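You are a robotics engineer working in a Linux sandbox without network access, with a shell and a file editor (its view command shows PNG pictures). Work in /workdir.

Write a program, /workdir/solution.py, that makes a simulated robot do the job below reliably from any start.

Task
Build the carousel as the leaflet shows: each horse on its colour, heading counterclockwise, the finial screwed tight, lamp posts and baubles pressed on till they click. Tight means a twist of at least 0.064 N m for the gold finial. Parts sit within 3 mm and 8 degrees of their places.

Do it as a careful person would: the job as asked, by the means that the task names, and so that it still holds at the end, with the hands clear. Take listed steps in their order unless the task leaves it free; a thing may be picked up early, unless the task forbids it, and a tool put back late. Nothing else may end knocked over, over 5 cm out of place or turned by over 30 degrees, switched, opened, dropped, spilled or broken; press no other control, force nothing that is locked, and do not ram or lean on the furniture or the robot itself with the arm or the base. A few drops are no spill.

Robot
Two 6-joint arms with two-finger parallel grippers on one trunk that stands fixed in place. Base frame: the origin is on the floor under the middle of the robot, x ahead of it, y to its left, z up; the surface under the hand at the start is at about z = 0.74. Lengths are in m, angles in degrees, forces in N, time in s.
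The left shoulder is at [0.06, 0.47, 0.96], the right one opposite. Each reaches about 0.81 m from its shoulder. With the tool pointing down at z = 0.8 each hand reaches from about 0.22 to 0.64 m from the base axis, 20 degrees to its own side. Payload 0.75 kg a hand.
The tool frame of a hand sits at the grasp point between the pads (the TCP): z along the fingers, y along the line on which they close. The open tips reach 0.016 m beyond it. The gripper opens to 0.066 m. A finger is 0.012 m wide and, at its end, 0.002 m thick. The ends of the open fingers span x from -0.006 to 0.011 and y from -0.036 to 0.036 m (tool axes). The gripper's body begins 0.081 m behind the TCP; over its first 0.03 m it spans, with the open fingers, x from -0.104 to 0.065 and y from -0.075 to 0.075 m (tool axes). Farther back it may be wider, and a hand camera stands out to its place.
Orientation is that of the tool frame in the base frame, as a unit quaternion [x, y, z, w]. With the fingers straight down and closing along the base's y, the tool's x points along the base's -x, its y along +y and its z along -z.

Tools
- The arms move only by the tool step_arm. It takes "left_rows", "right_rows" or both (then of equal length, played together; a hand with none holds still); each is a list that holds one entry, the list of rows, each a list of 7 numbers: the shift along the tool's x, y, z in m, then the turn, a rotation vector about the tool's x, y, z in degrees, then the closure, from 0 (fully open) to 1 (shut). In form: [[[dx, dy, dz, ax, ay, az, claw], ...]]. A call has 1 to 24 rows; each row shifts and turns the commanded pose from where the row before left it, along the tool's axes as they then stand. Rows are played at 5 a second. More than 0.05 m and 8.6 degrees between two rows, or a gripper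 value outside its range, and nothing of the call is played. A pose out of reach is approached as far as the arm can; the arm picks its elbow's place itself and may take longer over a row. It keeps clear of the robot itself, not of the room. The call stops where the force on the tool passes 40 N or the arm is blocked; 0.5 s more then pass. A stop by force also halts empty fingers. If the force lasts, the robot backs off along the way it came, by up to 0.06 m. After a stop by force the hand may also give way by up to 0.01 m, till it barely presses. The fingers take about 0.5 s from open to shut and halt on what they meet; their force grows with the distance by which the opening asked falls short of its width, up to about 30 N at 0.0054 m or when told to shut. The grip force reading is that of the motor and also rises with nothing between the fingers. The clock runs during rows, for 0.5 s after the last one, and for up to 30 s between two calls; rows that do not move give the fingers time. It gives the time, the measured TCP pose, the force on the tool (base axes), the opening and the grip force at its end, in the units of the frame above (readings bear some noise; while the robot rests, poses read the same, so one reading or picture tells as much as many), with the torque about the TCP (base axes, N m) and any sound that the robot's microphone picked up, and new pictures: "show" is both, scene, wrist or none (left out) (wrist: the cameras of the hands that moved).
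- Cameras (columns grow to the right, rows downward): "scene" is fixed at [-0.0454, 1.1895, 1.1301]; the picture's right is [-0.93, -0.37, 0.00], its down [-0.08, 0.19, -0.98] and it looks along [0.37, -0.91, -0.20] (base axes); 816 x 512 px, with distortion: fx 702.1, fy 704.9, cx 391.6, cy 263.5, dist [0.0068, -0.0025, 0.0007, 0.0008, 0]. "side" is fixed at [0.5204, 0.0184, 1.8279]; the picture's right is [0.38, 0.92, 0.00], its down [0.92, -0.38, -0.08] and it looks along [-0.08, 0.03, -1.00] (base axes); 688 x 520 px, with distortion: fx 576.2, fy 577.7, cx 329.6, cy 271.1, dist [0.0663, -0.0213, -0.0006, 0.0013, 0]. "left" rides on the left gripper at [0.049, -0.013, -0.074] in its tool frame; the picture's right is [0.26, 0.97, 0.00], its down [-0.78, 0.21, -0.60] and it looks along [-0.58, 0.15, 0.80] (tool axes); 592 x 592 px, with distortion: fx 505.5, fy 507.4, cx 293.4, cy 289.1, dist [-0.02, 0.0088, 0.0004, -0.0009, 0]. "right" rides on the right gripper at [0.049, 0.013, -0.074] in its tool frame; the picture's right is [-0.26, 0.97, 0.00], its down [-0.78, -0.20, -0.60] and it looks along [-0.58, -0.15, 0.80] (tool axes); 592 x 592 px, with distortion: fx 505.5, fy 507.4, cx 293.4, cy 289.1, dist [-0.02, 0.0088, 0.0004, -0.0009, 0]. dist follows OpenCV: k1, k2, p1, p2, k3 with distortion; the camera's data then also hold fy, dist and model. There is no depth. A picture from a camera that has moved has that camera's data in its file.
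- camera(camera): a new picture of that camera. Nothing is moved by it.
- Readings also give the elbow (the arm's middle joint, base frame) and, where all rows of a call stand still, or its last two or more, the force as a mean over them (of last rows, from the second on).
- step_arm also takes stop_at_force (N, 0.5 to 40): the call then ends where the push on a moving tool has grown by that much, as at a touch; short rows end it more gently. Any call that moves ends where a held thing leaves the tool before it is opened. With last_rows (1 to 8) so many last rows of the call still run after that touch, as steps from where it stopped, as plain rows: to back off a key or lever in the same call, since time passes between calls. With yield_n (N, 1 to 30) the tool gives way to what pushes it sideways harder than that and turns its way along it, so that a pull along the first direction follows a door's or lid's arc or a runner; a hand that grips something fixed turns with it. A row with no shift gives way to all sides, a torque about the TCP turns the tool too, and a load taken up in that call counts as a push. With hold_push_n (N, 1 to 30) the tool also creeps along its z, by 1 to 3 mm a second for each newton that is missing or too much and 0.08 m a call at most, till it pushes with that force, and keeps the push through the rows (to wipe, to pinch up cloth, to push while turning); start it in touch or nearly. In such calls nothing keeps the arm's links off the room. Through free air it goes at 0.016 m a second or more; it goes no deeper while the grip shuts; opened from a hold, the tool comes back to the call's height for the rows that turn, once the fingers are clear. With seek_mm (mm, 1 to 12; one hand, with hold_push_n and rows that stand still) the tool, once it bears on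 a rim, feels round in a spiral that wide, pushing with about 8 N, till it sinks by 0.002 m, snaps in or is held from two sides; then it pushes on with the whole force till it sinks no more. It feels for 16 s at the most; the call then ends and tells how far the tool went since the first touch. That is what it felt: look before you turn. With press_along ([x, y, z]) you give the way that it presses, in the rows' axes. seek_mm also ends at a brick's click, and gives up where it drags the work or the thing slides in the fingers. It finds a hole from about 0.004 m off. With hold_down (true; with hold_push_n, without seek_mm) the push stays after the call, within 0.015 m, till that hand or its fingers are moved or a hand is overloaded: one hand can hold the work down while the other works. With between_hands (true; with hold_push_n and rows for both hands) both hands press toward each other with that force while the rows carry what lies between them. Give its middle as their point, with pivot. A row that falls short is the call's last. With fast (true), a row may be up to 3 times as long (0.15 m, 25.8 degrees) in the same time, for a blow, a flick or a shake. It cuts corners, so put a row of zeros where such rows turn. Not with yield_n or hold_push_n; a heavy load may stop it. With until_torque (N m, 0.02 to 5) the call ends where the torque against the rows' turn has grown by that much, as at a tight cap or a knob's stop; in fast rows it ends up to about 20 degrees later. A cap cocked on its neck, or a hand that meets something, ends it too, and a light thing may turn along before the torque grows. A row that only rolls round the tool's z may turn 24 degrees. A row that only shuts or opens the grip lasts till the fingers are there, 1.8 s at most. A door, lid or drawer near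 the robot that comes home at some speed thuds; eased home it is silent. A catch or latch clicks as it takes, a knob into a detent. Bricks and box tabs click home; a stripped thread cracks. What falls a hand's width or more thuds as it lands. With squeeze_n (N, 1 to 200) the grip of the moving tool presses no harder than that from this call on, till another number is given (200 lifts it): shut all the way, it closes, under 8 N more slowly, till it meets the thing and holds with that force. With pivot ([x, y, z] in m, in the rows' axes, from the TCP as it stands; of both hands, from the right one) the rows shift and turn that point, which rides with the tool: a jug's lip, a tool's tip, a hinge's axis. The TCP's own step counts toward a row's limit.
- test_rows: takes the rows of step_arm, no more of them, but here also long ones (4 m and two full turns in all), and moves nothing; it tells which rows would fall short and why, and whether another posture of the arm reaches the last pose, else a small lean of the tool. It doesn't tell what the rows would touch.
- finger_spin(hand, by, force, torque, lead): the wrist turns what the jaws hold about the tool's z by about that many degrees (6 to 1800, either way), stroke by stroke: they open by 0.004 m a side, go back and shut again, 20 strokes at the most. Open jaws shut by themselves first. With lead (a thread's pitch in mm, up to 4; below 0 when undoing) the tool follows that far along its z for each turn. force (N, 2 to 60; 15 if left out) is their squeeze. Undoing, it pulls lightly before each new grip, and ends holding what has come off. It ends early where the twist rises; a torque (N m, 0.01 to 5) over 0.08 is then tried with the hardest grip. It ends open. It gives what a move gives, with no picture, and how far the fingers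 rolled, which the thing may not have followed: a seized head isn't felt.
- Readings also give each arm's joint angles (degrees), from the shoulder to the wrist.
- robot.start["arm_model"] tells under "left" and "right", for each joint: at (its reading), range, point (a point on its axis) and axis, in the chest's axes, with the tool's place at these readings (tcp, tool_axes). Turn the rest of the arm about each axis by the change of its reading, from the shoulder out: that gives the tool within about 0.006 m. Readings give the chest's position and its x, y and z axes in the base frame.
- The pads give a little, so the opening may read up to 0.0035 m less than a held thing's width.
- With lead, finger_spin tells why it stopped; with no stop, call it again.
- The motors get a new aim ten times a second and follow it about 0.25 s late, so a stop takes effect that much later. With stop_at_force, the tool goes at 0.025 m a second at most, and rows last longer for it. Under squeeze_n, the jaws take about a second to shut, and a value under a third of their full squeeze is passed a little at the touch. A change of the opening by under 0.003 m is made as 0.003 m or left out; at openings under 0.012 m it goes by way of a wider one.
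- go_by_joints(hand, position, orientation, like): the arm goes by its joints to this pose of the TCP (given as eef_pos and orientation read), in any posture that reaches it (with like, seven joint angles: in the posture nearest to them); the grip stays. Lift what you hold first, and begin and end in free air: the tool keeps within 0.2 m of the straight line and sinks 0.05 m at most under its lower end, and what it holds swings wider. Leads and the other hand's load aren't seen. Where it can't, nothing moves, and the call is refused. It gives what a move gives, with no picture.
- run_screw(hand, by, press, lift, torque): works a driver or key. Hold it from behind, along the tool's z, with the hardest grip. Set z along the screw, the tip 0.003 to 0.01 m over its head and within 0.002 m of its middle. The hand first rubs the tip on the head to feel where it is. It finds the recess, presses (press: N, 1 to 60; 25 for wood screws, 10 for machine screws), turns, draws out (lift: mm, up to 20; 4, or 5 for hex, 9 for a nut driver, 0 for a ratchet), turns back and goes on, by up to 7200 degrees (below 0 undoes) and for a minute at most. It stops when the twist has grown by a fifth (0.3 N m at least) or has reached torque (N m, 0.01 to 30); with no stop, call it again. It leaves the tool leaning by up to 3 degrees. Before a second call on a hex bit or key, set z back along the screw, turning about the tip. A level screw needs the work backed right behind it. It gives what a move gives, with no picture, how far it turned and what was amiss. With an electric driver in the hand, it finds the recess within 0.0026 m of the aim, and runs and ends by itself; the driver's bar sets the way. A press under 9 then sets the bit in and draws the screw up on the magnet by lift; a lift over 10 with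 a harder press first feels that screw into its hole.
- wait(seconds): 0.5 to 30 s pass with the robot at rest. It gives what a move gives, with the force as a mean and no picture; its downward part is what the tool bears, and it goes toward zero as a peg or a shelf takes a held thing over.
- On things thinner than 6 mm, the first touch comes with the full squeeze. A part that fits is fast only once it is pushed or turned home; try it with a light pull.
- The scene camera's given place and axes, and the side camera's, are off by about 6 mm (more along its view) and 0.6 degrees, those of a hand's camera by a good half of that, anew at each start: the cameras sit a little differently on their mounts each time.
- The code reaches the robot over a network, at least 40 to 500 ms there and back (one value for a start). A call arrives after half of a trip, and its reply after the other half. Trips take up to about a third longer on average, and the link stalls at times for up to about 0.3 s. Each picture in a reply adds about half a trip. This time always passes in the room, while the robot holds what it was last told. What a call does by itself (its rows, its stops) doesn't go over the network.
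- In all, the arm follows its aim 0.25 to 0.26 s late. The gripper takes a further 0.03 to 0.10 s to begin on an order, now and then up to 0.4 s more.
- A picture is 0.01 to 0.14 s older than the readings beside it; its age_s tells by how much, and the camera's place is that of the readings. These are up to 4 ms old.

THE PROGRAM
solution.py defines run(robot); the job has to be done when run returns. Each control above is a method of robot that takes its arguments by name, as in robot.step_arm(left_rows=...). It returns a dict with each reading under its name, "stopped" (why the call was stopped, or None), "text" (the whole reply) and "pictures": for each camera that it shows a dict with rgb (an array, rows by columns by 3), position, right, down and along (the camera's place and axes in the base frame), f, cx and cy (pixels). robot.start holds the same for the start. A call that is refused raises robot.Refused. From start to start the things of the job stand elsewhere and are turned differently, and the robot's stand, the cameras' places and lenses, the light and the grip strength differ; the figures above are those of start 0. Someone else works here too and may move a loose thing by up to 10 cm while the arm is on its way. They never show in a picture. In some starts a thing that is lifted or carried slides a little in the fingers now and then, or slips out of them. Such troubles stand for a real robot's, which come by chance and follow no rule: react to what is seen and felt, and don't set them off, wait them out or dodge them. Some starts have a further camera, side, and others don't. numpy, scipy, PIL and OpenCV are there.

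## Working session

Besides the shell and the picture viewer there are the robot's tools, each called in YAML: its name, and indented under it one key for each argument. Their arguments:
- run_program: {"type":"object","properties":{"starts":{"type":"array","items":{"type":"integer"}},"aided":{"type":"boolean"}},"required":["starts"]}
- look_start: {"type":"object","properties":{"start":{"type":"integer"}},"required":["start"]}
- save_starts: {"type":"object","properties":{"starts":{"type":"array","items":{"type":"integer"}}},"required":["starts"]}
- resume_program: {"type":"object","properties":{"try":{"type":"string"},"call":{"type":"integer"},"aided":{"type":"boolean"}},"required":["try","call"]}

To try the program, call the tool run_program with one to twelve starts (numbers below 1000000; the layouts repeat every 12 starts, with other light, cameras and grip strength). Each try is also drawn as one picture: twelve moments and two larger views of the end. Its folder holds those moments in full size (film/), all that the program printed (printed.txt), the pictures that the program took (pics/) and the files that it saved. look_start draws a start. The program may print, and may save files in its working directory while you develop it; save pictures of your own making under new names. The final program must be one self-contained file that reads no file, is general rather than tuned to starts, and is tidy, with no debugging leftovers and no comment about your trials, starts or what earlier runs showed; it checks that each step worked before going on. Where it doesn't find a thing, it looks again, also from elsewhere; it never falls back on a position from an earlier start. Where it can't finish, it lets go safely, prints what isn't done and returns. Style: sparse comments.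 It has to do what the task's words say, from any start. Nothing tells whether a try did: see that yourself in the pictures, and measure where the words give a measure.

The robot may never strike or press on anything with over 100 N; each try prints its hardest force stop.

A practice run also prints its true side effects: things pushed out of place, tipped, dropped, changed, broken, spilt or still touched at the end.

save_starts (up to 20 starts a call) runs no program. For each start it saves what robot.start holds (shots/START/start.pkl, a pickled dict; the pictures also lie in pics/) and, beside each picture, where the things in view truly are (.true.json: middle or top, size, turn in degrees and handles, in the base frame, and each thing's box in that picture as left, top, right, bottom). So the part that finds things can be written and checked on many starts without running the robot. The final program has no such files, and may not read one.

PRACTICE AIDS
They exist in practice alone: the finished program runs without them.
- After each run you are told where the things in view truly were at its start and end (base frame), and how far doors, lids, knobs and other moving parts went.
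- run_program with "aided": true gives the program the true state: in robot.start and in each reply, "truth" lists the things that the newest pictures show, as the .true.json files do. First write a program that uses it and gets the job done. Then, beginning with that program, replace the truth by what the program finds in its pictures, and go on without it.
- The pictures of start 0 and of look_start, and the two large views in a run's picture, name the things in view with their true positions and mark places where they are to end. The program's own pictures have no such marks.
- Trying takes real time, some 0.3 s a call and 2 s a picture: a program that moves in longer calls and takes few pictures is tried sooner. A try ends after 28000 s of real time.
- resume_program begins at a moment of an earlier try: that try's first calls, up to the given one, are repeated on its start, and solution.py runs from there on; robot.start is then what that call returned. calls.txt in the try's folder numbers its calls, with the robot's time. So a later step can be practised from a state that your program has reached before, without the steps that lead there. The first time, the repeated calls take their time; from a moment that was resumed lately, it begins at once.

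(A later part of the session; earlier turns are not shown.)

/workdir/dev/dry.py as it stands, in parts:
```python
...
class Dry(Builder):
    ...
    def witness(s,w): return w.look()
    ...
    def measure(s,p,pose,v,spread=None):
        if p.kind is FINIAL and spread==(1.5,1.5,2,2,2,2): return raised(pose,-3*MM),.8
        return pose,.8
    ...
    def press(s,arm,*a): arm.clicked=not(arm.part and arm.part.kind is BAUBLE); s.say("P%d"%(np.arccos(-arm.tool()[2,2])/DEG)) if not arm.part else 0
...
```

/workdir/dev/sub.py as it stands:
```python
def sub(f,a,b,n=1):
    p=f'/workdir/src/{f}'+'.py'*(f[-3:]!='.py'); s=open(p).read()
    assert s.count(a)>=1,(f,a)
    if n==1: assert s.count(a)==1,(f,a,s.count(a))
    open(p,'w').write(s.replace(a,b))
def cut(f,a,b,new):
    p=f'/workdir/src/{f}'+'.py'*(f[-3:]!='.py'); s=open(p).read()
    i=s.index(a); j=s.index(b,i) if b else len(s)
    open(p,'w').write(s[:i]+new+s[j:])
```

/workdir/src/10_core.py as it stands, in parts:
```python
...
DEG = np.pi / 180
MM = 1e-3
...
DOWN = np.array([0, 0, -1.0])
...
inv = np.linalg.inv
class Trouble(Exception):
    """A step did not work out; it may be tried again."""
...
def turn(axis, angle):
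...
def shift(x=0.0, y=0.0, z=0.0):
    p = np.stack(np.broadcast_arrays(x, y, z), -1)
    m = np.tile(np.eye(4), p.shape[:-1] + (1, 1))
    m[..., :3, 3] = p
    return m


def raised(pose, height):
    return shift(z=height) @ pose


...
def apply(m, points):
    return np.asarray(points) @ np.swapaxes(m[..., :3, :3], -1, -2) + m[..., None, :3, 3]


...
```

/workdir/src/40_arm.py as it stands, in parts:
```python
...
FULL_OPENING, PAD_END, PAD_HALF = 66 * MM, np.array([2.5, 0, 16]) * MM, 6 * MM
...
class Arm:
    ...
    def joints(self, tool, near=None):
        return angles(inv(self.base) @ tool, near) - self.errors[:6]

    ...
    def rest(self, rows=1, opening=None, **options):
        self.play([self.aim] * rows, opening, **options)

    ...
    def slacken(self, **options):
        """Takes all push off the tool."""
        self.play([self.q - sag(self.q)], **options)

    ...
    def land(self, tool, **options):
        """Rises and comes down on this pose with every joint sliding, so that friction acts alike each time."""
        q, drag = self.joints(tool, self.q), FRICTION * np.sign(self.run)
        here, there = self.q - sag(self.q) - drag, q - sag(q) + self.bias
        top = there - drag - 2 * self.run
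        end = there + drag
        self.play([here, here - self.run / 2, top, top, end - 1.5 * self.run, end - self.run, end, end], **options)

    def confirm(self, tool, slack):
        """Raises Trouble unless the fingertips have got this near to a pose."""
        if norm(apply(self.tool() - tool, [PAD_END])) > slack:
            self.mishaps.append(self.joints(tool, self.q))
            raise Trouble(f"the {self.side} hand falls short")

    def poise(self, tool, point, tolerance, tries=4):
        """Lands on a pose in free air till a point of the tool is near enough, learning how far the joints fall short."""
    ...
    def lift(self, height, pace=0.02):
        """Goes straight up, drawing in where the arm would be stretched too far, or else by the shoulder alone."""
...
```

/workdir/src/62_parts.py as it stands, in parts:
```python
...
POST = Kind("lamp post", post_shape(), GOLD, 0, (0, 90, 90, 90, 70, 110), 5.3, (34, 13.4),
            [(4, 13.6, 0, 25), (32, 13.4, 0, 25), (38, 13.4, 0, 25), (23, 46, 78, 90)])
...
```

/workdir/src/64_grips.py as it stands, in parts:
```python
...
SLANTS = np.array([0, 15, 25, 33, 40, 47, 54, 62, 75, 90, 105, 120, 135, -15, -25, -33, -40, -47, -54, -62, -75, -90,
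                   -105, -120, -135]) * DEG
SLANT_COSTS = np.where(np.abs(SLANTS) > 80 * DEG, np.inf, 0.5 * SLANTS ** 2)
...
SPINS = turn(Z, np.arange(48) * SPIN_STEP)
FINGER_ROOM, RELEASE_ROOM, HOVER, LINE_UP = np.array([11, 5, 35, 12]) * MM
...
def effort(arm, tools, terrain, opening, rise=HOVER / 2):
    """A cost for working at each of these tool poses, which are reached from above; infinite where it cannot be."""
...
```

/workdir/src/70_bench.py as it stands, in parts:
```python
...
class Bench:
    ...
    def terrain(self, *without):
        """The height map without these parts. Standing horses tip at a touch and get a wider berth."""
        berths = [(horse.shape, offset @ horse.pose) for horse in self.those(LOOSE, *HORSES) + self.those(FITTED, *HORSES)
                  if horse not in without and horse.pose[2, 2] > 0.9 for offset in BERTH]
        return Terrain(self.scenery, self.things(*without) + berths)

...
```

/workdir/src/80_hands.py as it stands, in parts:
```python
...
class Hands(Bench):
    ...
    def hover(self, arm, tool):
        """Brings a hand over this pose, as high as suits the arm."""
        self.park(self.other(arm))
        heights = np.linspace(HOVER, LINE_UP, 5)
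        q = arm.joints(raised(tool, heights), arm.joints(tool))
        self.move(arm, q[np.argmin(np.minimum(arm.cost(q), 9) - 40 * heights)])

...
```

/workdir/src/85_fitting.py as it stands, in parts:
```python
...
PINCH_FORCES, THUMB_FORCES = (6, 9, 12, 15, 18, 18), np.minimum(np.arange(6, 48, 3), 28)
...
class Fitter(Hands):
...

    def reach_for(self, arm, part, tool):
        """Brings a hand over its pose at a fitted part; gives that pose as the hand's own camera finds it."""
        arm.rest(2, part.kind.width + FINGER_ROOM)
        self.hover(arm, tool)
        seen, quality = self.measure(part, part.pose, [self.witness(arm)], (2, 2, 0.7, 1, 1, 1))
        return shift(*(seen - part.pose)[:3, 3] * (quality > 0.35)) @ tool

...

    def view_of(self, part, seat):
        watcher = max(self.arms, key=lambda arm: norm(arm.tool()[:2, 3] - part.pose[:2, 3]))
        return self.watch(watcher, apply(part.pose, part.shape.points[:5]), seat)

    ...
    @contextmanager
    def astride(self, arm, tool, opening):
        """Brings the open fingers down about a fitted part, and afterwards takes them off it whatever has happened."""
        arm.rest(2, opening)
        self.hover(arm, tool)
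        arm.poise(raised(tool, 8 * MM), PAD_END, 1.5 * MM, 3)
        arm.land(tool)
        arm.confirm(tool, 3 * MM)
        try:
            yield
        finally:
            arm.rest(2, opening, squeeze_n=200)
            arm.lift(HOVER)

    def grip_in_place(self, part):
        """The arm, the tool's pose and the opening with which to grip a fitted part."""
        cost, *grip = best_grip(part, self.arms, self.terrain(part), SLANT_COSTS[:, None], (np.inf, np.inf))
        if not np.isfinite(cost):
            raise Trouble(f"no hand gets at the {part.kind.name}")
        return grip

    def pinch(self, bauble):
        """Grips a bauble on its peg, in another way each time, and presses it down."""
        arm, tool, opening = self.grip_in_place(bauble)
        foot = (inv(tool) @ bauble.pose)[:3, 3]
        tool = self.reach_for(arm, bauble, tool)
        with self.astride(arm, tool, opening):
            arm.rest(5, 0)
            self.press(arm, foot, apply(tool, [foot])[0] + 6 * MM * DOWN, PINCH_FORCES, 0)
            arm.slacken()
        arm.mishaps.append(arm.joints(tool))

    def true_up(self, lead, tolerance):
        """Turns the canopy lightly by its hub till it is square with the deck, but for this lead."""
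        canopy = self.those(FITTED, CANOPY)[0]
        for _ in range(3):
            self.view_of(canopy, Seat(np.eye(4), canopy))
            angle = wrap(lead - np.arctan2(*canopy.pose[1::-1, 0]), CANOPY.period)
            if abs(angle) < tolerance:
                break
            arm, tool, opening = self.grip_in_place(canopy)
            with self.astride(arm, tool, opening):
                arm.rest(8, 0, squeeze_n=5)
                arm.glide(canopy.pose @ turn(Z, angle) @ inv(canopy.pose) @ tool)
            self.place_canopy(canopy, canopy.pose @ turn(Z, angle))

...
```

```bash
cd /workdir; cat src/80_hands.py; cat dev/stub_full.py dev/stub_x39.py; cat dev/h.py
```

```text
# ---------------------------------------------------------------- picking up and putting down

HELD_SPREAD = 3, 0.5, 3, 3, 10, 3
PINCH = shift(PAD_END[0], 0, 10 * MM)


def clamped(shape, hold, opening):
    """A part's pose in the hand once the pads have centred it and set its axis square to them or along them."""
    axis, lengthwise = hold[:3, 2], abs(opening + MM - 2 * shape.middle[2]) < 3 * MM
    squaring = twist(np.r_[0, 0, 0, between(axis, axis * ((0, 1, 0) if lengthwise else (1, 0, 1)))])
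    hold = PINCH @ squaring @ inv(PINCH) @ hold
    return shift(y=-apply(hold, [shape.middle])[0, 1]) @ hold


class Hands(Bench):
    """Picks parts up, measures how they sit in the hand and puts them down."""

    def measure(self, part, pose, views, spread=(3, 3, 3, 5, 5, 5)):
        """Fits a part to close views, from about this pose; gives the pose and how good it is."""
        kind, things = part.kind, self.things(part)
        spread = (*spread[:5], 0.7) if kind in COLUMNS else spread
        starts = pose @ turn(Z, np.array([0, -6, 6] if kind is CANOPY else [0]) * DEG)
        return best_fit(refine(kind, start, views, things, anchored(kind, start, spread), (10, 6, 4, 3, 2, 2))
                        for start in starts)

    def square_up(self, column, pose, views, trust=0.15):
        """A column's pose with the turn of its square ends measured anew."""
        turned = squared(column.kind, pose, views, self.things(column), trust)
        return self.measure(column, turned, views, (1, 1, 1, 2, 2, 2))[0]

    def examine(self, column):
        """Finds out how the square ends of a loose column are turned."""
        if socketed(column.pose):
            column.pose = shift(*column.pose[:3, 3])
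            return
        arm, end = self.nearer(column.middle), column.pose[:3, 3]
        toward = unit(column.pose[:2, 2] + 0.3 * (end - arm.base[:3, 3])[:2])
        views = self.look_round(arm, [(end, 0.18, unit(turn(Z, side * 40 * DEG)[:3, :2] @ toward + 0.5 * DOWN), 0.02)
                                      for side in (-1, 1)])
        self.sight(column, views)
        column.pose = self.square_up(column, column.pose, views, 0)

    def go_over(self, arm, tool):
        """Takes a hand to a posture short of a grip from which its camera sees the part."""
        back, rise = combos(range(0, 70, 20), range(10, 120, 10)) * MM
        tools = raised(tool @ shift(z=-back), rise)
        q = arm.joints(tools, arm.joints(tool))
        aside = np.arccos(unit((inv(tools @ arm.mount) @ tool @ PINCH)[:, :3, 3])[:, 2])
        costs = 0.3 * np.minimum(arm.cost(q), 30) + 50 * (np.abs(back - 0.04) + rise) + 15 * np.maximum(aside - 22 * DEG, 0)
        free = self.terrain().passes(arm, q, 12 * MM) & (norm(arm.tool(q) - tools, axis=(1, 2)) < 0.02)
        try:
            self.move_to_best(arm, q[free], costs[free])
        except NoWay:
            arm.mishaps.append(arm.joints(tool))
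            raise

    def grasp(self, arm, part, tool, opening):
        """Takes a part with this pose of the hand and lifts it; False if a close look shows that it lies otherwise."""
        self.park(self.other(arm))
        self.open_wide(arm)
        self.go_over(arm, tool)
        known, middle = part.pose, shift(*part.shape.middle)
        self.sight(part, [arm.look()])
        if (norm(gap(known @ middle, part.pose @ middle).reshape(2, 3), axis=1) > (5 * MM, 10 * DEG)).any():
            return False
        tool = part.pose @ inv(known) @ tool
        above = max(arm.tool()[2, 3] - tool[2, 3], 0.02)
        arm.glide(raised(tool, above), raised(tool, 15 * MM), opening=opening)
        arm.poise(raised(tool, 5 * MM), PAD_END, 2 * MM, 2)
        arm.land(tool)
        arm.confirm(tool, min(3 + len(arm.mishaps), 6) * MM)
        hold = inv(arm.tool()) @ part.pose
        arm.rest(5, 0)
        arm.part, arm.hold, part.state = part, clamped(part.shape, hold, arm.opening), HELD
        arm.lift(above)
        if part.kind not in HORSES:
            self.feel_hold(arm)
        elif arm.opening > 5 * MM:
            raise Trouble("the fingers have missed the horse's pole")
        return True

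    def refit_hold(self, arm, views, fit):
        """Measures how the part sits in the hand, even if it has slid or swung there or is held end for end.

        False if it is not made out."""
        bulk = BULKS.get(arm.part.kind)
        ways = np.array([arm.hold] if bulk is None else [arm.hold, arm.hold @ bulk @ turn(X, np.pi) @ inv(bulk)])
        fits = [fit(pose) for pose in arm.tool() @ ways]
        if best_fit(fits)[1] < 0.6:
            x, z, swing = RANDOM.normal(0, (5 * MM, 5 * MM, 25 * DEG * len(ways)), (1500, 3)).T
            poses = arm.tool() @ PINCH @ shift(x, 0, z) @ turn(Y, swing) @ inv(PINCH) @ RANDOM.choice(ways, len(x))
            fits += [fit(pose) for pose in poses[np.argsort(-likeness(arm.part.shape, poses, views))[:3]]]
        pose, quality = best_fit([(fits[0][0], fits[0][1] + 0.03), *fits])
        if quality > 0.35:
            arm.hold = inv(arm.tool()) @ pose
        return quality > 0.35

    def feel_hold(self, arm):
        """Measures the hold with the hand's own camera."""
        view, kind = arm.look(), arm.part.kind
        view.cover([])
        self.refit_hold(arm, [view], lambda start: refine(
            kind, start, [view], [], anchored(kind, start, HELD_SPREAD, arm.tool() @ PINCH), (16, 10, 6, 4, 3)))

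    def hover(self, arm, tool):
        """Brings a hand over this pose, as high as suits the arm."""
        self.park(self.other(arm))
        heights = np.linspace(HOVER, LINE_UP, 5)
        q = arm.joints(raised(tool, heights), arm.joints(tool))
        self.move(arm, q[np.argmin(np.minimum(arm.cost(q), 9) - 40 * heights)])

    def carry(self, arm, pose):
        """Brings the part in a hand over this pose. A horse swings easily about its thin pole and is measured there."""
        self.hover(arm, pose @ inv(arm.hold))
        if arm.part.kind in HORSES:
            before = arm.hold
            self.feel_hold(arm)
            if norm(gap(before, arm.hold)[3:]) > 10 * DEG:
                raise Trouble(f"the {arm.part.kind.name} has swung in the fingers")

    def let_go(self, arm, part, pose, state):
        part.pose, part.state, arm.part = pose, state, None
        part.moves += 1
        with suppress(Trouble):
            arm.slacken()
        width = max(arm.opening + MM, part.kind.width)
        roomy = self.terrain(part).clears(raised(arm.tool(), 4 * MM)[None], width + FINGER_ROOM)[0]
        arm.rest(3, width + (FINGER_ROOM if roomy else RELEASE_ROOM))
        arm.lift(HOVER, pace=0.01)

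    def put_down(self, arm, pose, state=LOOSE):
        self.carry(arm, pose)
        tool = pose @ inv(arm.hold)
        arm.poise(raised(tool, 7 * MM), PAD_END, 2 * MM, 2)
        arm.land(raised(tool, (0.3 if arm.part.kind in HORSES else -3) * MM))
        arm.confirm(raised(tool, -MM), 10 * MM)
        self.let_go(arm, arm.part, pose, state)

    def set_aside(self, arm):
        """Puts the part in this hand down in the open: at rest if that can be done, or else to be looked for."""
        part, terrain = arm.part, self.terrain()
        part.pose = arm.held()
        places = resting_places(part, self.arms, terrain)
        cost, _, place = best_pose(arm, places, terrain, FINGER_ROOM, 2.0 * (part.kind is POST) * places[:, 2, 2])
        if np.isfinite(cost):
            return self.put_down(arm, place)
        turns = turn(Z, np.arange(0, 360, 30) * DEG)[:, None] @ [part.pose, turn(Y, np.pi) @ arm.hold]
        turns[..., :3, 3] = 0
        places = [shift(*spot) @ turns for spot in free_spots(part.shape.radius, self.arms, terrain)]
        places = dropped(part.shape, np.reshape(places, (-1, 4, 4)) @ shift(*-part.shape.middle))
        places = raised(places, np.array([[0], [5], [10]]) * MM).reshape(-1, 4, 4)
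        cost, _, place = best_pose(arm, places, terrain, FINGER_ROOM, 300 * apply(places, [part.shape.middle])[:, 0, 2])
        if not np.isfinite(cost):
            raise Trouble(f"there is no place to put the {part.kind.name} down")
        self.put_down(arm, place, MISSING)
        self.find()

    def fetch(self, part, goals):
        """Ends with the part in a hand that can bring it to each of the goals; gives that arm."""
        for _ in range(7):
            terrain = self.terrain(part)
            route = Route(part, goals, self.arms, terrain)
            if part.state != LOOSE or not np.isfinite(route.cost):
                raise Trouble(f"no hand can bring the {part.kind.name} to its place")
            if self.grasp(route.arm, part, route.tool, route.opening):
                rise = part.kind.mouth + LINE_UP
                direct = np.mean([best_pose(route.arm, goal[None], terrain, RELEASE_ROOM, rise=rise)[0] for goal in goals])
                onward, _, place = best_pose(route.arm, route.places, terrain, FINGER_ROOM, route.worth)
                if np.isfinite(direct) and direct < onward + 1:
                    return route.arm
                if np.isfinite(onward):
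                    self.put_down(route.arm, place)
                else:
                    self.set_aside(route.arm)
        raise Trouble(f"the {part.kind.name} does not come into a useful grip")
import sys,os
sys.path.insert(0,'/workdir/dev')
from h import *
def run(robot):
    go(robot,cap=20,wall=9000)
import sys,os
sys.path.insert(0,'/workdir/dev')
from h import *
_press=Builder.press
def press(s,arm,*a):
    if not(arm.part and arm.part.kind is BAUBLE): _press(s,arm,*a)
Builder.press=press
def run(robot):
    go(robot,cap=24,wall=8000)
"""full dev runs with traces (out.txt: every call; ev.txt: events) and checkpoints ck_<time>.pkl"""
from x import *
import lib, traceback, resource, io
SHARED={f'k{i}':k for i,k in enumerate(SEARCH_ORDER)}; SHARED.update({f's{i}':k.shape for i,k in enumerate(SEARCH_ORDER)})
class Stop(BaseException): pass
class P(pickle.Pickler):
    def persistent_id(s,o):
        if isinstance(o,Log): return 'robot'
        if isinstance(o,(Kind,Shape)): return next((n for n,v in SHARED.items() if v is o),None)
        if isinstance(o,dict) and 'time_s' in o: return 'reply'
def save_ck(b,tag):
    t=now(b)
    with open('ck_%06.1f.pkl'%t,'wb') as f: P(f).dump((b,RANDOM.bit_generator.state))
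    return t
def load_ck(path,robot):
    class U(pickle.Unpickler):
        def persistent_load(s,n): return robot if n=='robot' else robot.start if n=='reply' else SHARED[n]
    b,st_=U(open(path,'rb')).load(); RANDOM.bit_generator.state=st_
    for a in b.arms: a.__dict__.setdefault('mishaps',[]); a.__dict__.setdefault('clicked',False); a.__dict__.setdefault("locked",False)
    for p in b.parts: p.__dict__.setdefault("moves",0)
    b.scenery=np.float32(np.maximum(b.scenery,b.platform())); return b
def now(b): return max(a.reply['time_s'] for a in b.arms)
def mm(p): return '(%s)'%','.join('%.1f'%v for v in np.ravel(p)/MM)
def short(k): return k.name.replace('lamp ','').replace(' column','').replace(' horse','H')
TRUE={}
NAME={k:n for n,k in KINDS.items()}
def tru(b,part,pose=None):
    """error of the believed pose against the latest truth"""
    pose=part.pose if pose is None else pose
    if pose is None or b.O is None: return ''
    c=apply(pose,[mid(NAME[part.kind])])[0]; T=[t for t in TRUE.get('last',[]) if t['name']==NAME[part.kind]]
    if not T: return ' [no truth]'
    t=min(T,key=lambda t:norm(np.array(t['centre'])-b.O-c)); e=np.array(t['centre'])-b.O-c
    return ' [true-%s tilt%d yaw%d vs tilt%d yaw%d]'%(mm(e),t['tilt'],t['yaw'],np.arccos(np.clip(pose[2,2],-1,1))/DEG,np.arctan2(pose[1,0],pose[0,0])/DEG)
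def instrument(b,cap,wall,until):
    EV=open('ev.txt','w',buffering=1); t0=time.time(); C=type(b); depth=[0]; b_troubles=[0]
    def ev(s): line='%4d t%.0f %s%s'%(b.robot.n,now(b),' '*depth[0],s); EV.write(line+'\n'); print('#',s)
    lib.ev=ev
    hook(b); note=Arm.note
    def n3(arm,reply):
        note(arm,reply)
        if reply.get('truth') and reply.get('pictures'): TRUE['last']=reply['truth']
        if reply.get('heard'): ev('HEARD %s'%reply['heard'])
        if 'out of reach' in reply['text']: ev('REACH %s %s'%(callers(),reply['text'].split('out of reach')[1][38:130].split('\n')[0]))
        if reply['stopped']: ev('STOPPED %s %s'%(callers(),reply['stopped']))
        if time.time()-t0>wall: raise Stop('wall time')
    Arm.note=n3
    def wrap_(name,before=None,after=None,cls=C):
        f=getattr(cls,name)
        def g(s,*a,**k):
            if before: ev(name+' '+before(s,*a,**k)); depth[0]+=1
            try: r=f(s,*a,**k)
            finally: depth[0]-=bool(before)
            if after: ev(name+' -> '+after(r,s,*a,**k))
            return r
        setattr(cls,name,g)
    def stepping(s,kind,*a):
        if until is not None and s.done>=until: raise Stop('until')
        return '%d %s ck=%.1f cpu%.0f wall%.0f mem%d'%(s.done,short(kind),save_ck(s,'step'),time.process_time(),time.time()-t0,resource.getrusage(0).ru_maxrss/1024)
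    def listing(s): return ' '.join('%s%s'%(short(p.kind),'?' if p.state==MISSING else '(%d,%d,t%d)'%(*p.middle[:2]/MM,np.arccos(np.clip(p.pose[2,2],-1,1))/DEG)) for p in s.parts if p.state in(LOOSE,MISSING))
    wrap_('step',stepping); wrap_('make_way',lambda s:'ck=%.1f'%save_ck(s,''))
    wrap_('map_bench',None,lambda r,s,v:'%d views cpu%.0f %s'%(len(v),time.process_time(),listing(s)))
    wrap_('find',lambda s:' '.join(short(p.kind) for p in s.those(MISSING)),None)
    wrap_('seek',None,lambda r,s,*a:'missing '+' '.join(short(p.kind) for p in s.those(MISSING)))
    wrap_('grasp',lambda s,arm,p,t,o:'%s %s %s %s op%.0f'%(short(p.kind),mm(p.middle),arm.side[0],desc(t),o/MM))
    wrap_('sight',None,lambda r,s,p,v,*a:mm(p.middle)+tru(s,p))
    wrap_('feel_hold',None,lambda r,s,arm:'op%.1f'%(arm.opening/MM)+tru(s,arm.part,arm.held()))
    wrap_('line_up',None,lambda r,s,arm,seat:desc(arm.tool())+tru(s,arm.part,arm.held()))
    wrap_('peck',None,lambda r,s,arm,g,**k:'%s %s'%(r,mm((arm.held()-g)[:3,3])))
    wrap_('press',None,lambda r,s,arm,p,f,*a:'clicks+%d z-floor %.1f F%s xy%s'%(s.clicked(),(apply(arm.tool(),[p])[0,2]-f[2])/MM,np.round(arm.wrench[:3]),mm((apply(arm.tool(),[p])[0]-f)[:2])))
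    wrap_('view_of',None,lambda r,s,p,*a:short(p.kind)+tru(s,p)*(p.kind is CANOPY))
    wrap_('true_up',lambda s,*a:'ck=%.1f'%save_ck(s,'')); wrap_('astride',lambda s,arm,t,o:arm.side+' '+desc(t))
    wrap_('sink',None,lambda r,s,arm,g:'%s %s'%(r,mm((arm.held()-g)[:3,3])))
    wrap_('inspect',None,lambda r,s,p,seat:'%s %s'%(mm(r[:3]),np.round(r[3:]/DEG,1))+tru(s,p))
    wrap_('wind',lambda s,arm,f,h,t:'%s n%d %s'%(arm.side,len(t),desc(t[0])),lambda r,s,arm,f,h,t:'z%.1f'%(f.pose[2,3]/MM))
    def stroke(r,s,arm,t):
        w=sys._getframe(2).f_locals; return 'left%.1f M%.2f free%.2f op%.1f'%(w['left']/MM,r,np.percentile(w['free'] or [0],70),arm.opening/MM)
    wrap_('resistance',None,stroke)
    wrap_('put_down',lambda s,arm,pose,*a:'%s tilt%d %s'%(mm(pose[:3,3]),np.arccos(np.clip(pose[2,2],-1,1))/DEG,a))
    for n in('rake','open_up','move_aside','thumb','pinch','examine'): wrap_(n,lambda s,p,*a:short(p.kind)+mm(p.middle))
    wrap_('set_aside',lambda s,arm:arm.side); wrap_('withdraw',lambda s:'')
    wrap_('calibrate',None,lambda r,s,arm,*a:'%s n%d err%s'%(arm.side,len(r),np.round(arm.errors[:6]/DEG,1)))
    init=Trouble.__init__
    def ti(s,*a):
        init(s,*a); names=[f.name for f in traceback.extract_stack() if '/src/' in f.filename]
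        ev('TROUBLE %s @ %s'%(a[0],' '.join(names[-6:])))
    Trouble.__init__=ti
    rec=C.withdraw
    def rec2(s):
        b_troubles[0]+=1
        if b_troubles[0]>cap: raise Stop('too many troubles')
        return rec(s)
    C.withdraw=rec2
    return ev
def origin(robot):
    import os
    return np.array([.525,Y0.get(int(os.getcwd().split('start')[-1])%12,0),.79])
def go(robot,cap=8,wall=7000,until=None,ck=None,job=None):
    out=sys.stdout; sys.stdout=open('out.txt','w',buffering=1); log=Log(robot)
    if ck:
        b=load_ck('/workdir/runs/'+ck,log); b.survey=lambda:None
    else: b=Builder(log); b.O=origin(robot)
    ev=instrument(b,cap,wall,until); res='ok'
    try:
        if job: job(b)
        elif ck:
            del b.survey
            if not b.done: b.persist(b.make_way)
            for step in STEPS[b.done:]: b.persist(b.step,*step); b.done+=1
        else: b.build()
        if not job: b.withdraw()
    except (Stop,Trouble) as e: res='END %s'%e
    except Exception: res='EXC '+traceback.format_exc()[-700:]
    ev(res+' cpu%.0f'%time.process_time()); print('done',b.done,'t%.0f'%now(b),res[-200:],file=out)
```

```bash
cd /workdir; sed -n 85,190p src/20_shapes.py; sed -n 1,45p src/62_parts.py; cat src/50_room.py | sed -n 1,110p
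```

```text
        keep = np.unique(np.floor(points / (spacing * MM)), axis=0, return_index=True)[1]
        keep = rng.permutation(keep)
        self.points, self.owner = points[keep], owner[keep]
        self.vertices = np.unique(np.round(self.corners.reshape(-1, 3), 6), axis=0)
        self.tips = self.vertices[ConvexHull(self.vertices).vertices]
        self.middle = (self.vertices.min(0) + self.vertices.max(0)) / 2
        self.radius = norm(self.vertices - self.middle, axis=1).max()


def post_shape():
    return Shape(lathe([(0, 0), (2.2, 0, HOLE), (6.8, 0, GOLD), (6.8, 8), (2.3, 12), (2.3, 27), (6.5, 29, WHITE),
                        (6.5, 40), (6.8, 40.05, GOLD), (6.8, 41.5), (1, 45.7), (0, 46)]), 2)


def bauble_shape():
    return Shape(lathe([(0, 0), (2.2, 0, HOLE), (7, 0, PURPLE), (7, 9), (7.8, 11.3), (8.15, 14), (7.1, 18),
                        (4.7, 20.9), (0, 22.6)]), 2)


def finial_shape():
    return Shape(lathe([(0, 0), (11.9, 0, GOLD), (11.9, 12), (4, 16), (7.8, 20), (7.8, 24), (3.9, 29), (0.7, 35), (0, 35)]), 2)


def barrel_faces(colour):
    return lathe([(0, 10), (16.1, 10, colour), (17.05, 11), (17.05, 11.9), (17.2, 11.95, GOLD), (17.2, 15.05),
                  (17.05, 15.1, colour), (17.05, 44.9), (17.2, 44.95, GOLD), (17.2, 48.1), (17.05, 48.15, colour),
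                  (17.05, 49.1), (16.1, 50.1), (0, 50.1)], 32)


def key_faces(colour):
    """The square tenon of a column, and the lower one's socket."""
    tenon = hull(np.c_[square(6.5), [0] * 4], np.c_[square(8), [1.5] * 4], PALE)[:5] + prism(square(8), 1.5, 10, PALE)[:4]
    return tenon + (decal(square(8.4), 50.15, HOLE) if colour == TEAL else [])


def column_shape(colour):
    rod = lathe([(2.9, 50), (2.9, 103, GOLD), (2, 104), (0, 104)], 12) if colour == WHITE else []
    return Shape(barrel_faces(colour) + key_faces(colour) + rod, 2.5)


def horse_shape(colour):
    faces = prism(oblong(-8, 8, -4.9, 4.9), 0, 10.3, GOLD)
    faces += lathe([(1.95, 10.3), (1.95, 44, GOLD)], 10) + lathe([(1.95, 58), (1.95, 88, GOLD), (0, 88)], 10)
    faces += slab([(-15.3, 43.3), (12.4, 43.2), (13.3, 50), (5, 57.4), (-12.5, 57.2), (-17, 54)], -6, 6, colour)
    faces += slab([(4, 56), (13.3, 50), (17.6, 63), (16.7, 70.6), (14, 72), (9.6, 65.6)], -6, 6, colour)
    faces += slab([(16.6, 63), (23, 59.5), (25.4, 62), (18.7, 70.3), (15, 70)], -6, 6, colour)
    faces += slab(oblong(-6.5, 3.6, 50, 58), -6.5, 6.5, GOLD)
    faces += slab([(3.6, 58), (7, 58), (12, 71), (9.9, 71), (5.4, 65)], -2, 2, GOLD)
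    frills = slab([(-24.9, 44.7), (-17.7, 52.4), (-16, 55.7), (-21, 56.3), (-24.8, 51.8)], -2, 2, GOLD)
    for y0, y1 in ((-6, -2.2), (2.2, 6)):
        frills += slab([(-19.8, 31), (-13.2, 37.3), (-9.4, 45), (-14.5, 46), (-22.4, 31.6)], y0, y1, colour)
        frills += slab([(8.2, 44), (15.3, 37.8), (19.7, 37.6), (12.7, 47)], y0, y1, colour)
        frills += slab([(12.4, 30.8), (14.8, 30), (19.7, 37.6), (15.3, 37.8)], y0, y1, colour)
    shape = Shape(faces + frills, 2.5)
    shape.tips = Shape(faces).tips
    return shape


def canopy_shape():
    stripes = (PINK, WHITE) * 8
    faces = lathe([(0, 0), (72.5, 0, OTHER), (72.5, 6, *stripes), (75.1, 7.3, GOLD), (75, 8.9), (72.9, 9.4),
                   (15, 30, *stripes), (15, 46, WHITE), (3.35, 46), (0, 46, HOLE)], 48)
    for k in range(4):
        faces += placed(turn(Z, k * 90 * DEG) @ shift(54), lathe(
            [(7.9, 13), (7.9, 21.7, WHITE), (1.9, 21.7), (1.9, 26.5, GOLD), (0, 26.5)], 12))
    return Shape(faces, 3.5)


def deck_shape():
    faces = lathe([(79, -38), (77.5, -8, OTHER), (79, -8), (79, -5.8), (77.8, -5.8), (77.8, 0), (0, 0, WOOD)], 64)
    faces += decal(square(8.4), 0.05, HOLE)
    faces += prism(oblong(85, 94, -10, 10), -21.5, -18, OTHER) + prism(oblong(78, 85, -2, 2), -21.5, -18, OTHER)
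    for k, colour in enumerate(PATCHES):
        faces += placed(turn(Z, k * 90 * DEG), decal([(60, -16), (60, 16), (48, 27), (36, 16), (36, -16)], 0.03, colour)
                        + decal(oblong(42.65, 53.35, -8.35, 8.35), 0.06, HOLE)
                        + placed(shift(47, 47), lathe([(1.9, 0), (1.9, 5.3, GOLD), (0, 5.3)], 12)))
    return Shape(faces, 4)


def tray_shape():
    (x0, y0), (x1, y1) = TRAY_LOW / MM, TRAY_HIGH / MM
    faces = decal(oblong(x0, x1, y0, y1), -38, GREY) + prism(oblong(x0, x1, y0, y1), -50, -38, OTHER)[:4]
    for x in (5, -60):
        faces += decal(oblong(x - 8.4, x + 8.4, -303.4, -286.6), -37.95, HOLE)
        for y in (-140, -225):
            faces += decal(oblong(x - 5.35, x + 5.35, y - 8.35, y + 8.35), -37.95, HOLE)
    for x, y in TRAY_PEGS:
        faces += placed(shift(x, y, -38), lathe([(1.8, 0), (1.8, 4, OTHER), (0, 4)], 8))
    return Shape(faces, 30)


def finger_shape(side):
    """A finger in tool axes, shut; side is +1 or -1 for the one on that side of y."""
    sections = [(16, -3.5, 8.5, 0, 2), (-20, -13, 15, 4, 17), (-50, -25, 27, 7.5, 26), (-72, -20, 20, 8, 27)]
    rings = [np.c_[oblong(x0, x1, *sorted((side * y0, side * y1))), np.full(4, z)] for z, x0, x1, y0, y1 in sections]
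    return Shape([face for high, low in zip(rings, rings[1:]) for face in hull(low, high, BLACK)], 4)


DECK, TRAY, BARREL = deck_shape(), tray_shape(), Shape(barrel_faces(OTHER))
FINGER, FINGER_MATE = finger_shape(1), finger_shape(-1)

# ---------------------------------------------------------------- finding the parts

class Kind:
    """A sort of part. `period` is the turn about its axis after which it is the same (0: round), `rests` are the
    tilts at which it stands or lies, `mouth` is how deep it goes into or onto its place, `grip` is the height and
    width of the piece that the fingers take, and `pinches` are height, width, least and greatest skew of the odd
    grips that do for moving it."""

    def __init__(self, name, shape, colour, period, rests, mouth, grip, pinches=()):
        self.name, self.shape, self.colour = name, shape, colour
        self.period, self.rests, self.mouth = period * DEG, np.array(rests) * DEG, mouth * MM
        self.grip_height, self.width = np.array(grip) * MM
        self.pinches = np.reshape(pinches, (-1, 4)) * (MM, MM, DEG, DEG)


POST = Kind("lamp post", post_shape(), GOLD, 0, (0, 90, 90, 90, 70, 110), 5.3, (34, 13.4),
            [(4, 13.6, 0, 25), (32, 13.4, 0, 25), (38, 13.4, 0, 25), (23, 46, 78, 90)])
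BAUBLE = Kind("bauble", bauble_shape(), PURPLE, 0, (0, 84, 84, 84, 50, 138, 180), 4.8, (12.5, 16),
              [(14.3, 16.3, 0, 30), (14.3, 16.3, 30, 90)])
FINIAL = Kind("finial", finial_shape(), GOLD, 0, (0, 86, 86, 108), 2, (8, 24), [(6, 24, 0, 25), (22, 15.6, 0, 30)])
LOWER = Kind("lower column", column_shape(TEAL), TEAL, 90, (0, 90, 90, 180), 10, (43, 34), [(30, 34, 0, 15), (17, 34, 0, 15)])
UPPER = Kind("upper column", column_shape(WHITE), WHITE, 90, (0, 90), 10, (43, 34), [(30, 34, 0, 15)])
CANOPY = Kind("canopy", canopy_shape(), PINK, 90, (0, 0, 8), 54, (38, 30))
HORSES = [Kind(f"{name} horse", horse_shape(colour), colour, 360, (0, 90), 10, (81, 4), [(27, 4, 0, 15)])
          for name, colour in zip(("purple", "white", "pink", "teal"), PATCHES)]
HORSE_RESTS = np.array([(0, 0), (0, 180), (90, 90), (90, -90), (90, 180), (73, 0)]) * DEG
COLUMNS = LOWER, UPPER
# The squat parts look much the same however they are turned about these points.
BULKS = {BAUBLE: shift(z=11.5 * MM), FINIAL: shift(z=6.3 * MM)}
SEARCH_ORDER = [CANOPY, HORSES[0], HORSES[2], HORSES[3], LOWER, UPPER, HORSES[1], BAUBLE, FINIAL, POST]
SEARCH_AREA = np.dstack([FLOOR_PLAN, ground(FLOOR_PLAN)])[1::3, 1::3]


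def facing(period, pose, goal):
    """The goal, turned about its axis by whole periods (0: by any angle) to be nearest to this attitude."""
    angle = np.arctan2(*(inv(goal) @ pose)[1::-1, 0])
    return goal @ turn(Z, period * round(angle / period) if period else angle)


def socketed(poses):
    return (norm(poses[..., None, :2, 3] - TRAY_SOCKETS, axis=-1).min(-1) < 8 * MM) & (poses[..., 2, 2] > 0.99)


def dropped(shape, poses):

# ---------------------------------------------------------------- room to move

CELL = 1.5 * MM
CORNER = np.array([-0.45, -0.8])
FLOOR_PLAN = CORNER + CELL * np.moveaxis(np.mgrid[:600, :1068], 0, -1)
TRAVEL_MARGINS = np.array([3, 10, 20]) * MM


def hand_points():
    """Points on a fingertip, on the rest of that finger and on the hand's body, in tool axes."""
    body = prism(oblong(-20, 22, -77, 77), -98, -72, BLACK) + prism(oblong(20, 64, -25, 25), -93, -69, BLACK)
    body += prism(oblong(-113, -65, -22, 22), -134, -98, BLACK) + prism(oblong(-65, 20, -25, 25), -130, -90, BLACK)
    body += hull(np.c_[oblong(-38, 22, -40, 40), [-135] * 4], np.c_[oblong(-24, 22, -77, 77), [-98] * 4], BLACK)[:4]
    body += lathe([(38, -240), (38, -130, BLACK)], 12)
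    tip = np.r_[FINGER.vertices, FINGER.points]
    finger = np.r_[FINGER.vertices, Shape([(c / MM, BLACK) for c in FINGER.corners], 9).points]
    return tip[tip[:, 2] > -8 * MM], finger[finger[:, 2] <= -8 * MM], Shape(body, 15)


TIP_POINTS, FINGER_POINTS, BODY = hand_points()
BODY_POINTS = BODY.points
SLEEVE = Shape(lathe([(0, 0), (40, 0, BLACK), (40, 330), (0, 330)], 8), 22)


def limbs(arm):
    """The (shape, pose) pairs of an arm from the elbow on."""
    _, fore, tool = (arm.base @ link for link in links(arm.q + arm.errors[:6]))
    return [(FINGER, tool @ shift(y=arm.opening / 2)), (FINGER_MATE, tool @ shift(y=-arm.opening / 2)), (BODY, tool),
            (SLEEVE, fore)]


def burden(arm):
    return [(arm.part.shape, arm.tool() @ arm.hold)] if arm.part else []


def cells(points):
    return np.clip(((points[..., :2] - CORNER) / CELL + 0.5).astype(int), 0, np.array(FLOOR_PLAN.shape[:2]) - 1)


def stamp(heights, shape, pose):
    """Raises the height map to cover a shape."""
    points = apply(pose, np.r_[shape.points, shape.vertices])
    np.maximum.at(heights, tuple(cells(points).T), points[:, 2])


class Terrain:
    """A height map of everything that the hands must stay clear of, and the things that hang above it."""

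    def __init__(self, heights, things=(), hanging=()):
        self.heights, self.widened = heights.copy(), {}
        for shape, pose in things:
            stamp(self.heights, shape, pose)
        self.hanging = hanging and cKDTree(np.concatenate([apply(pose, shape.points[:600]) for shape, pose in hanging]))

    def height(self, points, margin):
        size = 2 * round(margin / CELL) + 1
        if size not in self.widened:
            self.widened[size] = cv2.dilate(self.heights, cv2.getStructuringElement(cv2.MORPH_ELLIPSE, (size, size)))
        index = cells(points)
        return self.widened[size][index[..., 0], index[..., 1]]

    def headroom(self, poses, points, margin):
        """For each pose, the least height of its points over all that lies within the margin of them."""
        rooms = [np.zeros(0)]
        for first in range(0, len(poses), 400):
            placed_points = apply(np.float32(poses[first:first + 400]), np.float32(points))
            rooms.append((placed_points[..., 2] - self.height(placed_points, margin)).min(1))
        return np.concatenate(rooms)

    def clears(self, tools, opening, extra=0.0):
        """Whether the hand is free at each of these poses; extra widens its margins."""
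        free = np.ones(len(tools), bool)
        for points, margin, lift in ((TIP_POINTS, 1.5 * MM, -1.5 * MM), (FINGER_POINTS, 3 * MM, 0)):
            points = points + (0, opening / 2, 0)
            free[free] = self.headroom(tools[free], np.r_[points, points * (1, -1, 1)], margin + extra) > lift
        free[free] = self.headroom(tools[free], BODY_POINTS, 9 * MM + extra) > 5 * MM + extra
        return free

    def passes(self, arm, postures, margin):
        """Whether the hand and its load keep this far from everything in each posture."""
        fingers = np.r_[FINGER.vertices, FINGER_POINTS] + (0, arm.opening / 2, 0)
        points = np.r_[fingers, fingers * (1, -1, 1), BODY_POINTS]
        if arm.part:
            points = np.r_[points, apply(arm.hold, arm.part.shape.points[:400])]
        tools = arm.tool(postures)
        free = (self.headroom(tools, points, margin) > margin) & self.spares(arm, postures)
        if self.hanging:
            sleeves = arm.base @ links(postures[free] + arm.errors[:6])[1]
            limb = np.concatenate([apply(tools[free], points[::2]), apply(sleeves, SLEEVE.points)], 1)
            free[free] = np.isinf(self.hanging.query(limb, distance_upper_bound=margin + 12 * MM)[0]).all(1)
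        return free

    def spares(self, arm, postures):
        """Whether the forearm is free in each posture."""
        return self.headroom(arm.base @ links(postures + arm.errors[:6])[1], SLEEVE.points, 15 * MM) > 5 * MM


def detours(arm, q):
    """Postures above and behind this one."""
    lifted = q - np.array([6, 14, 26])[:, None] * DEG * SHOULDER
    backed = arm.joints(shift(z=np.array([0.01, 0.04, 0.06])) @ arm.tool(q) @ shift(z=np.array([-0.04, -0.04, -0.1])), q)
    return np.r_[lifted, backed, [np.r_[q[0], PARKED[1:5], q[5]]]]


def leeway(arm, postures, terrain):
    """How many of the margins the arm keeps in each posture."""
    return sum(terrain.passes(arm, postures, margin) for margin in TRAVEL_MARGINS)
```

```bash
cd /workdir; cat dev/lib.py | head -30; cat dev/sub.py; cat build.py; cat dev/dry.py; grep -n "thumb\|THUMB\|PINCH_FORCES" -r src
```

```text
import glob,sys,pickle,json,time
sys.path.insert(0,'/workdir'); sys.path.insert(0,'/workdir/dev')
from mont import mont
from logr import load
import os
for _f in sorted(glob.glob('/workdir/%s/[0-9]*.py'%os.environ.get('SRC','src'))): exec(compile(open(_f).read(),_f,'exec'))
np.set_printoptions(suppress=True,linewidth=200,precision=2)
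COLS=[(200,160,100),(120,120,120),(255,200,0),(255,255,255),(150,0,255),(0,200,160),(255,90,150),(0,0,0),(200,200,200),(0,0,255),(60,30,0)]
def labelimg(v): return np.uint8(COLS)[ODDS[:PALE].argmax(0)[v.shades]]
def overlay(v,items,others=(),size=400,crop=True,reach=3,rot=True,pad=12):
    P=[]
    for sh,po in items:
        p,n,c=v.outline(sh,po,others,3)
        if len(p): f,w=v.match(p,n,c,reach); P.append((v.project(p),f,w))
    if not P: return np.zeros((size,size,3),np.uint8)
    uv,f,w=(np.concatenate(a) for a in zip(*P))
    if crop: c=(uv.min(0)+uv.max(0))/2; r=(uv.max(0)-uv.min(0)).max()/2+pad
    else: c=(v.size-1)/2; r=v.size.max()/2
    s=size/2/r*(-1 if rot else 1); A=np.array([[s,0,size/2-s*c[0]],[0,s,size/2-s*c[1]]])
    im=cv2.warpAffine(v.rgb,A,(size,size),flags=cv2.INTER_CUBIC)[...,::-1].copy()
    for a,b,ww in zip(uv,f,w):
        good=ww>.3 and norm(a-b)<1.2
        cv2.circle(im,tuple(np.round((A@[*a,1])*16).astype(int)),16,(0,255,0) if good else (0,0,255),-1,cv2.LINE_AA,4)
    return im
def sub(f,a,b,n=1):
    p=f'/workdir/src/{f}'+'.py'*(f[-3:]!='.py'); s=open(p).read()
    assert s.count(a)>=1,(f,a)
    if n==1: assert s.count(a)==1,(f,a,s.count(a))
    open(p,'w').write(s.replace(a,b))
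def cut(f,a,b,new):
    p=f'/workdir/src/{f}'+'.py'*(f[-3:]!='.py'); s=open(p).read()
    i=s.index(a); j=s.index(b,i) if b else len(s)
    open(p,'w').write(s[:i]+new+s[j:])
import glob
open('/workdir/solution.py','w').write('\n'.join(open(f).read() for f in sorted(glob.glob('/workdir/src/[0-9]*.py'))))
"""dry run of the planning on a kinematic mock, no vision"""
from x import *
from mock import Mock
import traceback
class M(Mock):
    def step_arm(s,show=None,**k):
        r=Mock.step_arm(s,None,**k); s.t=getattr(s,'t',0)+.8
        for h in ('left','right'):
            if h+'_rows' in k: s.t+=.2*len(k[h+'_rows'][0])
            if s.o[h]<1e-4: r[h+'_opening']=s.width
        return r
    def go_by_joints(s,**k):
        s.t=getattr(s,'t',0)+2.2; r=Mock.go_by_joints(s,**k)
        for h in ('left','right'):
            if s.o[h]<1e-4: r[h+'_opening']=s.width
        return r
class V:
    def __init__(s): s.screens=[]
    def cover(s,*a): pass
Arm.look=lambda arm:(arm.rest(),V())[1]
class Dry(Builder):
    def persist(s,job,*a,**k): return Builder.persist(s,job,*a,tries=3)
    n=0; log=''
    def say(s,t): s.log+=t+' '
    def sight(s,p,v,*a): pass
    single_out=sight
    def feel_hold(s,a): pass
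    def witness(s,w): return w.look()
    def register(s,v,seat): return v
    def measure(s,p,pose,v,spread=None):
        if p.kind is FINIAL and spread==(1.5,1.5,2,2,2,2): return raised(pose,-3*MM),.8
        return pose,.8
    def wind(s,arm,f,h,t): s.say('stroke%d'%((len(t)-1)*7.5))
    def square_up(s,c,pose,*a): return pose
    def survey(s): pass
    def find(s):
        for p in s.those(MISSING):
            spot=np.r_[p.middle[:2],ground(p.middle)]; s.look_at(s.nearer(spot),spot,.27); p.state=LOOSE
            if p.pose[2,2]<.95: p.pose=dropped(p.shape,(shift(*p.middle)@turn(Z,np.arctan2(p.pose[1,2],p.pose[0,2]))@turn(Y,p.kind.rests[1])@shift(*-p.shape.middle))[None])[0]
            s.say('->(%d,%d)'%tuple(p.middle[:2]/MM))
    def press(s,arm,*a): arm.clicked=not(arm.part and arm.part.kind is BAUBLE); s.say("P%d"%(np.arccos(-arm.tool()[2,2])/DEG)) if not arm.part else 0
    def grasp(s,arm,part,tool,opening):
        s.robot.width=.023 if part.kind is FINIAL else part.kind.width-MM
        s.say('%s:%s%d'%(''.join(w[:2] for w in part.kind.name.split()),arm.side[0],np.arccos(-tool[2,2])/DEG)); return Builder.grasp(s,arm,part,tool,opening)
    def put_down(s,arm,pose,*a): s.say('?' if a else 'v' if pose[2,2]>.9 else '_'); Builder.put_down(s,arm,pose,*a)
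    def rake(s,p): s.say('RAKE(%d,%d)'%tuple(p.middle[:2]/MM)); Builder.rake(s,p)
    def sink(s,arm,goal): s.say('=%d'%(np.arccos(-arm.tool()[2,2])/DEG)); return Builder.sink(s,arm,goal)
import lib
_init=Trouble.__init__
def ti(s,*a):
    _init(s,*a); print('   at',' '.join(f.name for f in traceback.extract_stack()[4:-1]))
Trouble.__init__=ti
lib.refine=lambda kind,start,*a,**k:(start,.8)
if __name__=='__main__':
  for s in map(int,sys.argv[1:]):
    r=M(s); r.start=pickle.load(open(f'/workdir/dev/known{s}.pkl','rb'))['start']; b=fill(Dry(r),s); t0=time.process_time()
    try: b.build(); b.withdraw()
    except Trouble as e: print('FAIL',e); pickle.dump([(p.pose,p.state) for p in b.parts],open(f'fail{s}.pkl','wb'))
    except Exception: traceback.print_exc()
    print(s,'done',b.done,'cpu %.0f sim %.0f calls %d'%(time.process_time()-t0,r.t,r.n),b.log,flush=True)
src/85_fitting.py:6:PINCH_FORCES, THUMB_FORCES = (6, 9, 12, 15, 18, 18), np.minimum(np.arange(6, 48, 3), 28)
src/85_fitting.py:7:THUMB_BITE, THREAD = 8.4 * MM, 6 * MM
src/85_fitting.py:171:    def thumb(self, post):
src/85_fitting.py:173:        top, opening = raised(post.pose, 2 * post.shape.middle[2] - MM), POST.width - THUMB_BITE
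src/85_fitting.py:185:        self.press(arm, point, apply(tool, [point])[0] + 10 * MM * DOWN, THUMB_FORCES, 1)
src/85_fitting.py:233:            self.press(arm, foot, apply(tool, [foot])[0] + 6 * MM * DOWN, PINCH_FORCES, 0)
src/90_builder.py:135:            self.press(arm, arm.hold[:3, 3], goal[:3, 3] + (3 if kind is POST else 6) * MM * DOWN, PINCH_FORCES,
src/90_builder.py:160:            press_again = self.thumb if kind is POST else self.pinch
```

```bash
cd /workdir/dev; diff -r ../src ../src_bak18 && echo "src == bak18"; python3 - <<'E'
from sub import *
sub('85_fitting','''PINCH_FORCES, THUMB_FORCES = (6, 9, 12, 15, 18, 18), np.minimum(np.arange(6, 48, 3), 28)
THUMB_BITE, THREAD = 8.4 * MM, 6 * MM
''','''PINCH_FORCES, FOOT_FORCES = (6, 9, 12, 15, 18, 18), (6, 9, 12, 15, 18, 21, 24, 24)
POST_FOOT, POST_STEM, THREAD = np.array([12.5, 18, 6]) * MM
''')
cut('85_fitting','    def reach_for(','    def view_of(','')
cut('85_fitting','    def astride(','    def grip_in_place(','''    def astride(self, arm, tool, opening, tall=0.0):
        """Brings the open fingers down about a fitted part, and afterwards takes them off it whatever has happened.

        `tall` is how much farther than usual the part stands up between them."""
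        arm.rest(2, opening)
        self.hover(arm, raised(tool, tall))
        arm.poise(raised(tool, tall + 8 * MM), PAD_END, 1.5 * MM, 3)
        arm.land(tool)
        arm.confirm(tool, 3 * MM)
        try:
            yield
        finally:
            arm.rest(2, opening, squeeze_n=200)
            arm.lift(tall + HOVER)

''')
cut('85_fitting','    def pinch(','    def true_up(','''    def low_grip(self, post):
        """Like `grip_in_place`, but so that the fingertips bear on a lamp post's foot and cannot slide."""
        corners, opening = shift(*PAD_END) @ shift(-5.5 * MM * np.clip(SLANTS / (25 * DEG), -1, 1)), POST.width + FINGER_ROOM
        tools = raised(post.pose, POST_FOOT) @ SPINS @ inv(corners @ turn(Y, np.pi - SLANTS))[:, None]
        costs = np.array([effort(arm, tools, self.terrain(post), opening) for arm in self.arms]) + 3 * SLANT_COSTS[:, None]
        if not np.isfinite(costs.min()):
            raise Trouble("no hand gets at the foot of the lamp post")
        side, slant, spin = np.unravel_index(costs.argmin(), costs.shape)
        return self.arms[side], tools[slant, spin], opening

    def pinch(self, part, grip, forces, centring=0.0, tall=0.0):
        """Grips a part on its peg, in another way each time, and presses it down."""
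        arm, tool, opening = grip
        foot = (inv(tool) @ part.pose)[:3, 3]
        arm.rest(2, opening)
        self.hover(arm, raised(tool, tall))
        seen, quality = self.measure(part, part.pose, [self.witness(arm)], (2, 2, 0.7, 1, 1, 1))
        tool = shift(*(seen - part.pose)[:3, 3] * (quality > 0.35)) @ tool
        with self.astride(arm, tool, opening, tall):
            arm.rest(5, 0)
            self.press(arm, foot, apply(tool, [foot])[0] + (6 * MM + tall / 4) * DOWN, forces, centring)
            arm.slacken()
        arm.mishaps.append(arm.joints(tool))

''')
sub('90_builder','''            press_again = self.thumb if kind is POST else self.pinch
            press_again(part)
''','''            if kind is POST:
                self.pinch(part, self.low_grip(part), FOOT_FORCES, 0.6, POST_STEM)
            else:
                self.pinch(part, self.grip_in_place(part), PINCH_FORCES)
''')
E
sed -i "s/'move_aside','thumb','pinch'/'move_aside','pinch'/" h.py
sed -e 's/arm.clicked=not(arm.part and arm.part.kind is BAUBLE)/arm.clicked=not arm.part/' dry.py > dry2.py
(timeout 550 python3 dry2.py 2 4 > d1.txt 2>&1 & timeout 550 python3 dry2.py 7 8 > d2.txt 2>&1; wait); cat d1.txt d2.txt | cut -c1-900
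```

```text
src == bak18
2 done 16 cpu 62 sim 1417 calls 840 ba:l25 v ba:l22 _ lapo:r49 v lapo:l15 =14 P14 lapo:r35 _ lapo:r16 =74 P24 lapo:l36 =53 P0 lapo:r40 ? ->(-244,-57) lapo:r0 _ lapo:r49 =40 P14 puho:l25 =24 whho:l15 =14 teho:l25 =24 piho:r46 =47 loco:r43 v loco:l15 =15 upco:r47 =46 ca:l25 =25 fi:l38 =46 stroke142 ba:l7 =75 P15 ba:l25 =24 P24 ba:l15 =15 P15 ba:l44 =40 P33 
4 done 16 cpu 72 sim 1406 calls 833 ba:l31 _ ba:l35 _ lapo:r0 _ lapo:l49 =39 P32 lapo:r14 _ lapo:r36 =54 P24 lapo:r29 =62 P14 lapo:r29 ? ->(-178,-153) lapo:r36 =54 P14 puho:r15 v puho:r40 =40 whho:r39 =39 teho:r24 =24 piho:r25 =25 loco:r33 =32 upco:r32 =32 ca:l39 =40 fi:l52 =33 stroke90 ba:l49 =33 P24 ba:l28 =53 P24 ba:l29 =53 P24 ba:l36 =47 P46 
   at step inspect view_of watch move_to_best move travel cross
7 done 16 cpu 63 sim 1320 calls 787 ba:r45 v lapo:r14 _ lapo:l36 =53 P14 lapo:r27 =62 P24 lapo:r16 _ lapo:l36 =54 P0 lapo:r35 =54 P15 puho:l47 =46 whho:l40 =40 teho:l25 =24 piho:l32 =33 loco:r0 v loco:l15 =15 upco:r54 =54 ca:l25 =24 fi:l33 =75 stroke142 ba:l20 =62 P33 ba:l8 =74 P14 ba:l24 =24 P24 ba:l43 =39 P14 
8 done 16 cpu 89 sim 1505 calls 885 ba:r23 _ ba:l29 ? ->(-229,57) RAKE(136,75) teho:l32 v teho:l47 ->(136,97) ->(136,119) ->(136,141) ->(136,153) v ba:l35 ? ->(-166,28) lapo:r0 _ lapo:l27 =61 P32 lapo:r14 =74 P25 lapo:r39 =32 P15 lapo:r30 _ lapo:r42 =47 P15 puho:l40 =39 whho:r39 =40 teho:l40 =39 piho:r25 =25 loco:r32 =33 upco:r33 =33 ca:l39 =40 fi:l39 =40 stroke90 ba:l10 =74 P24 ba:r9 =75 P24 ba:l9 =74 P24 ba:l36 =46 P46 
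```

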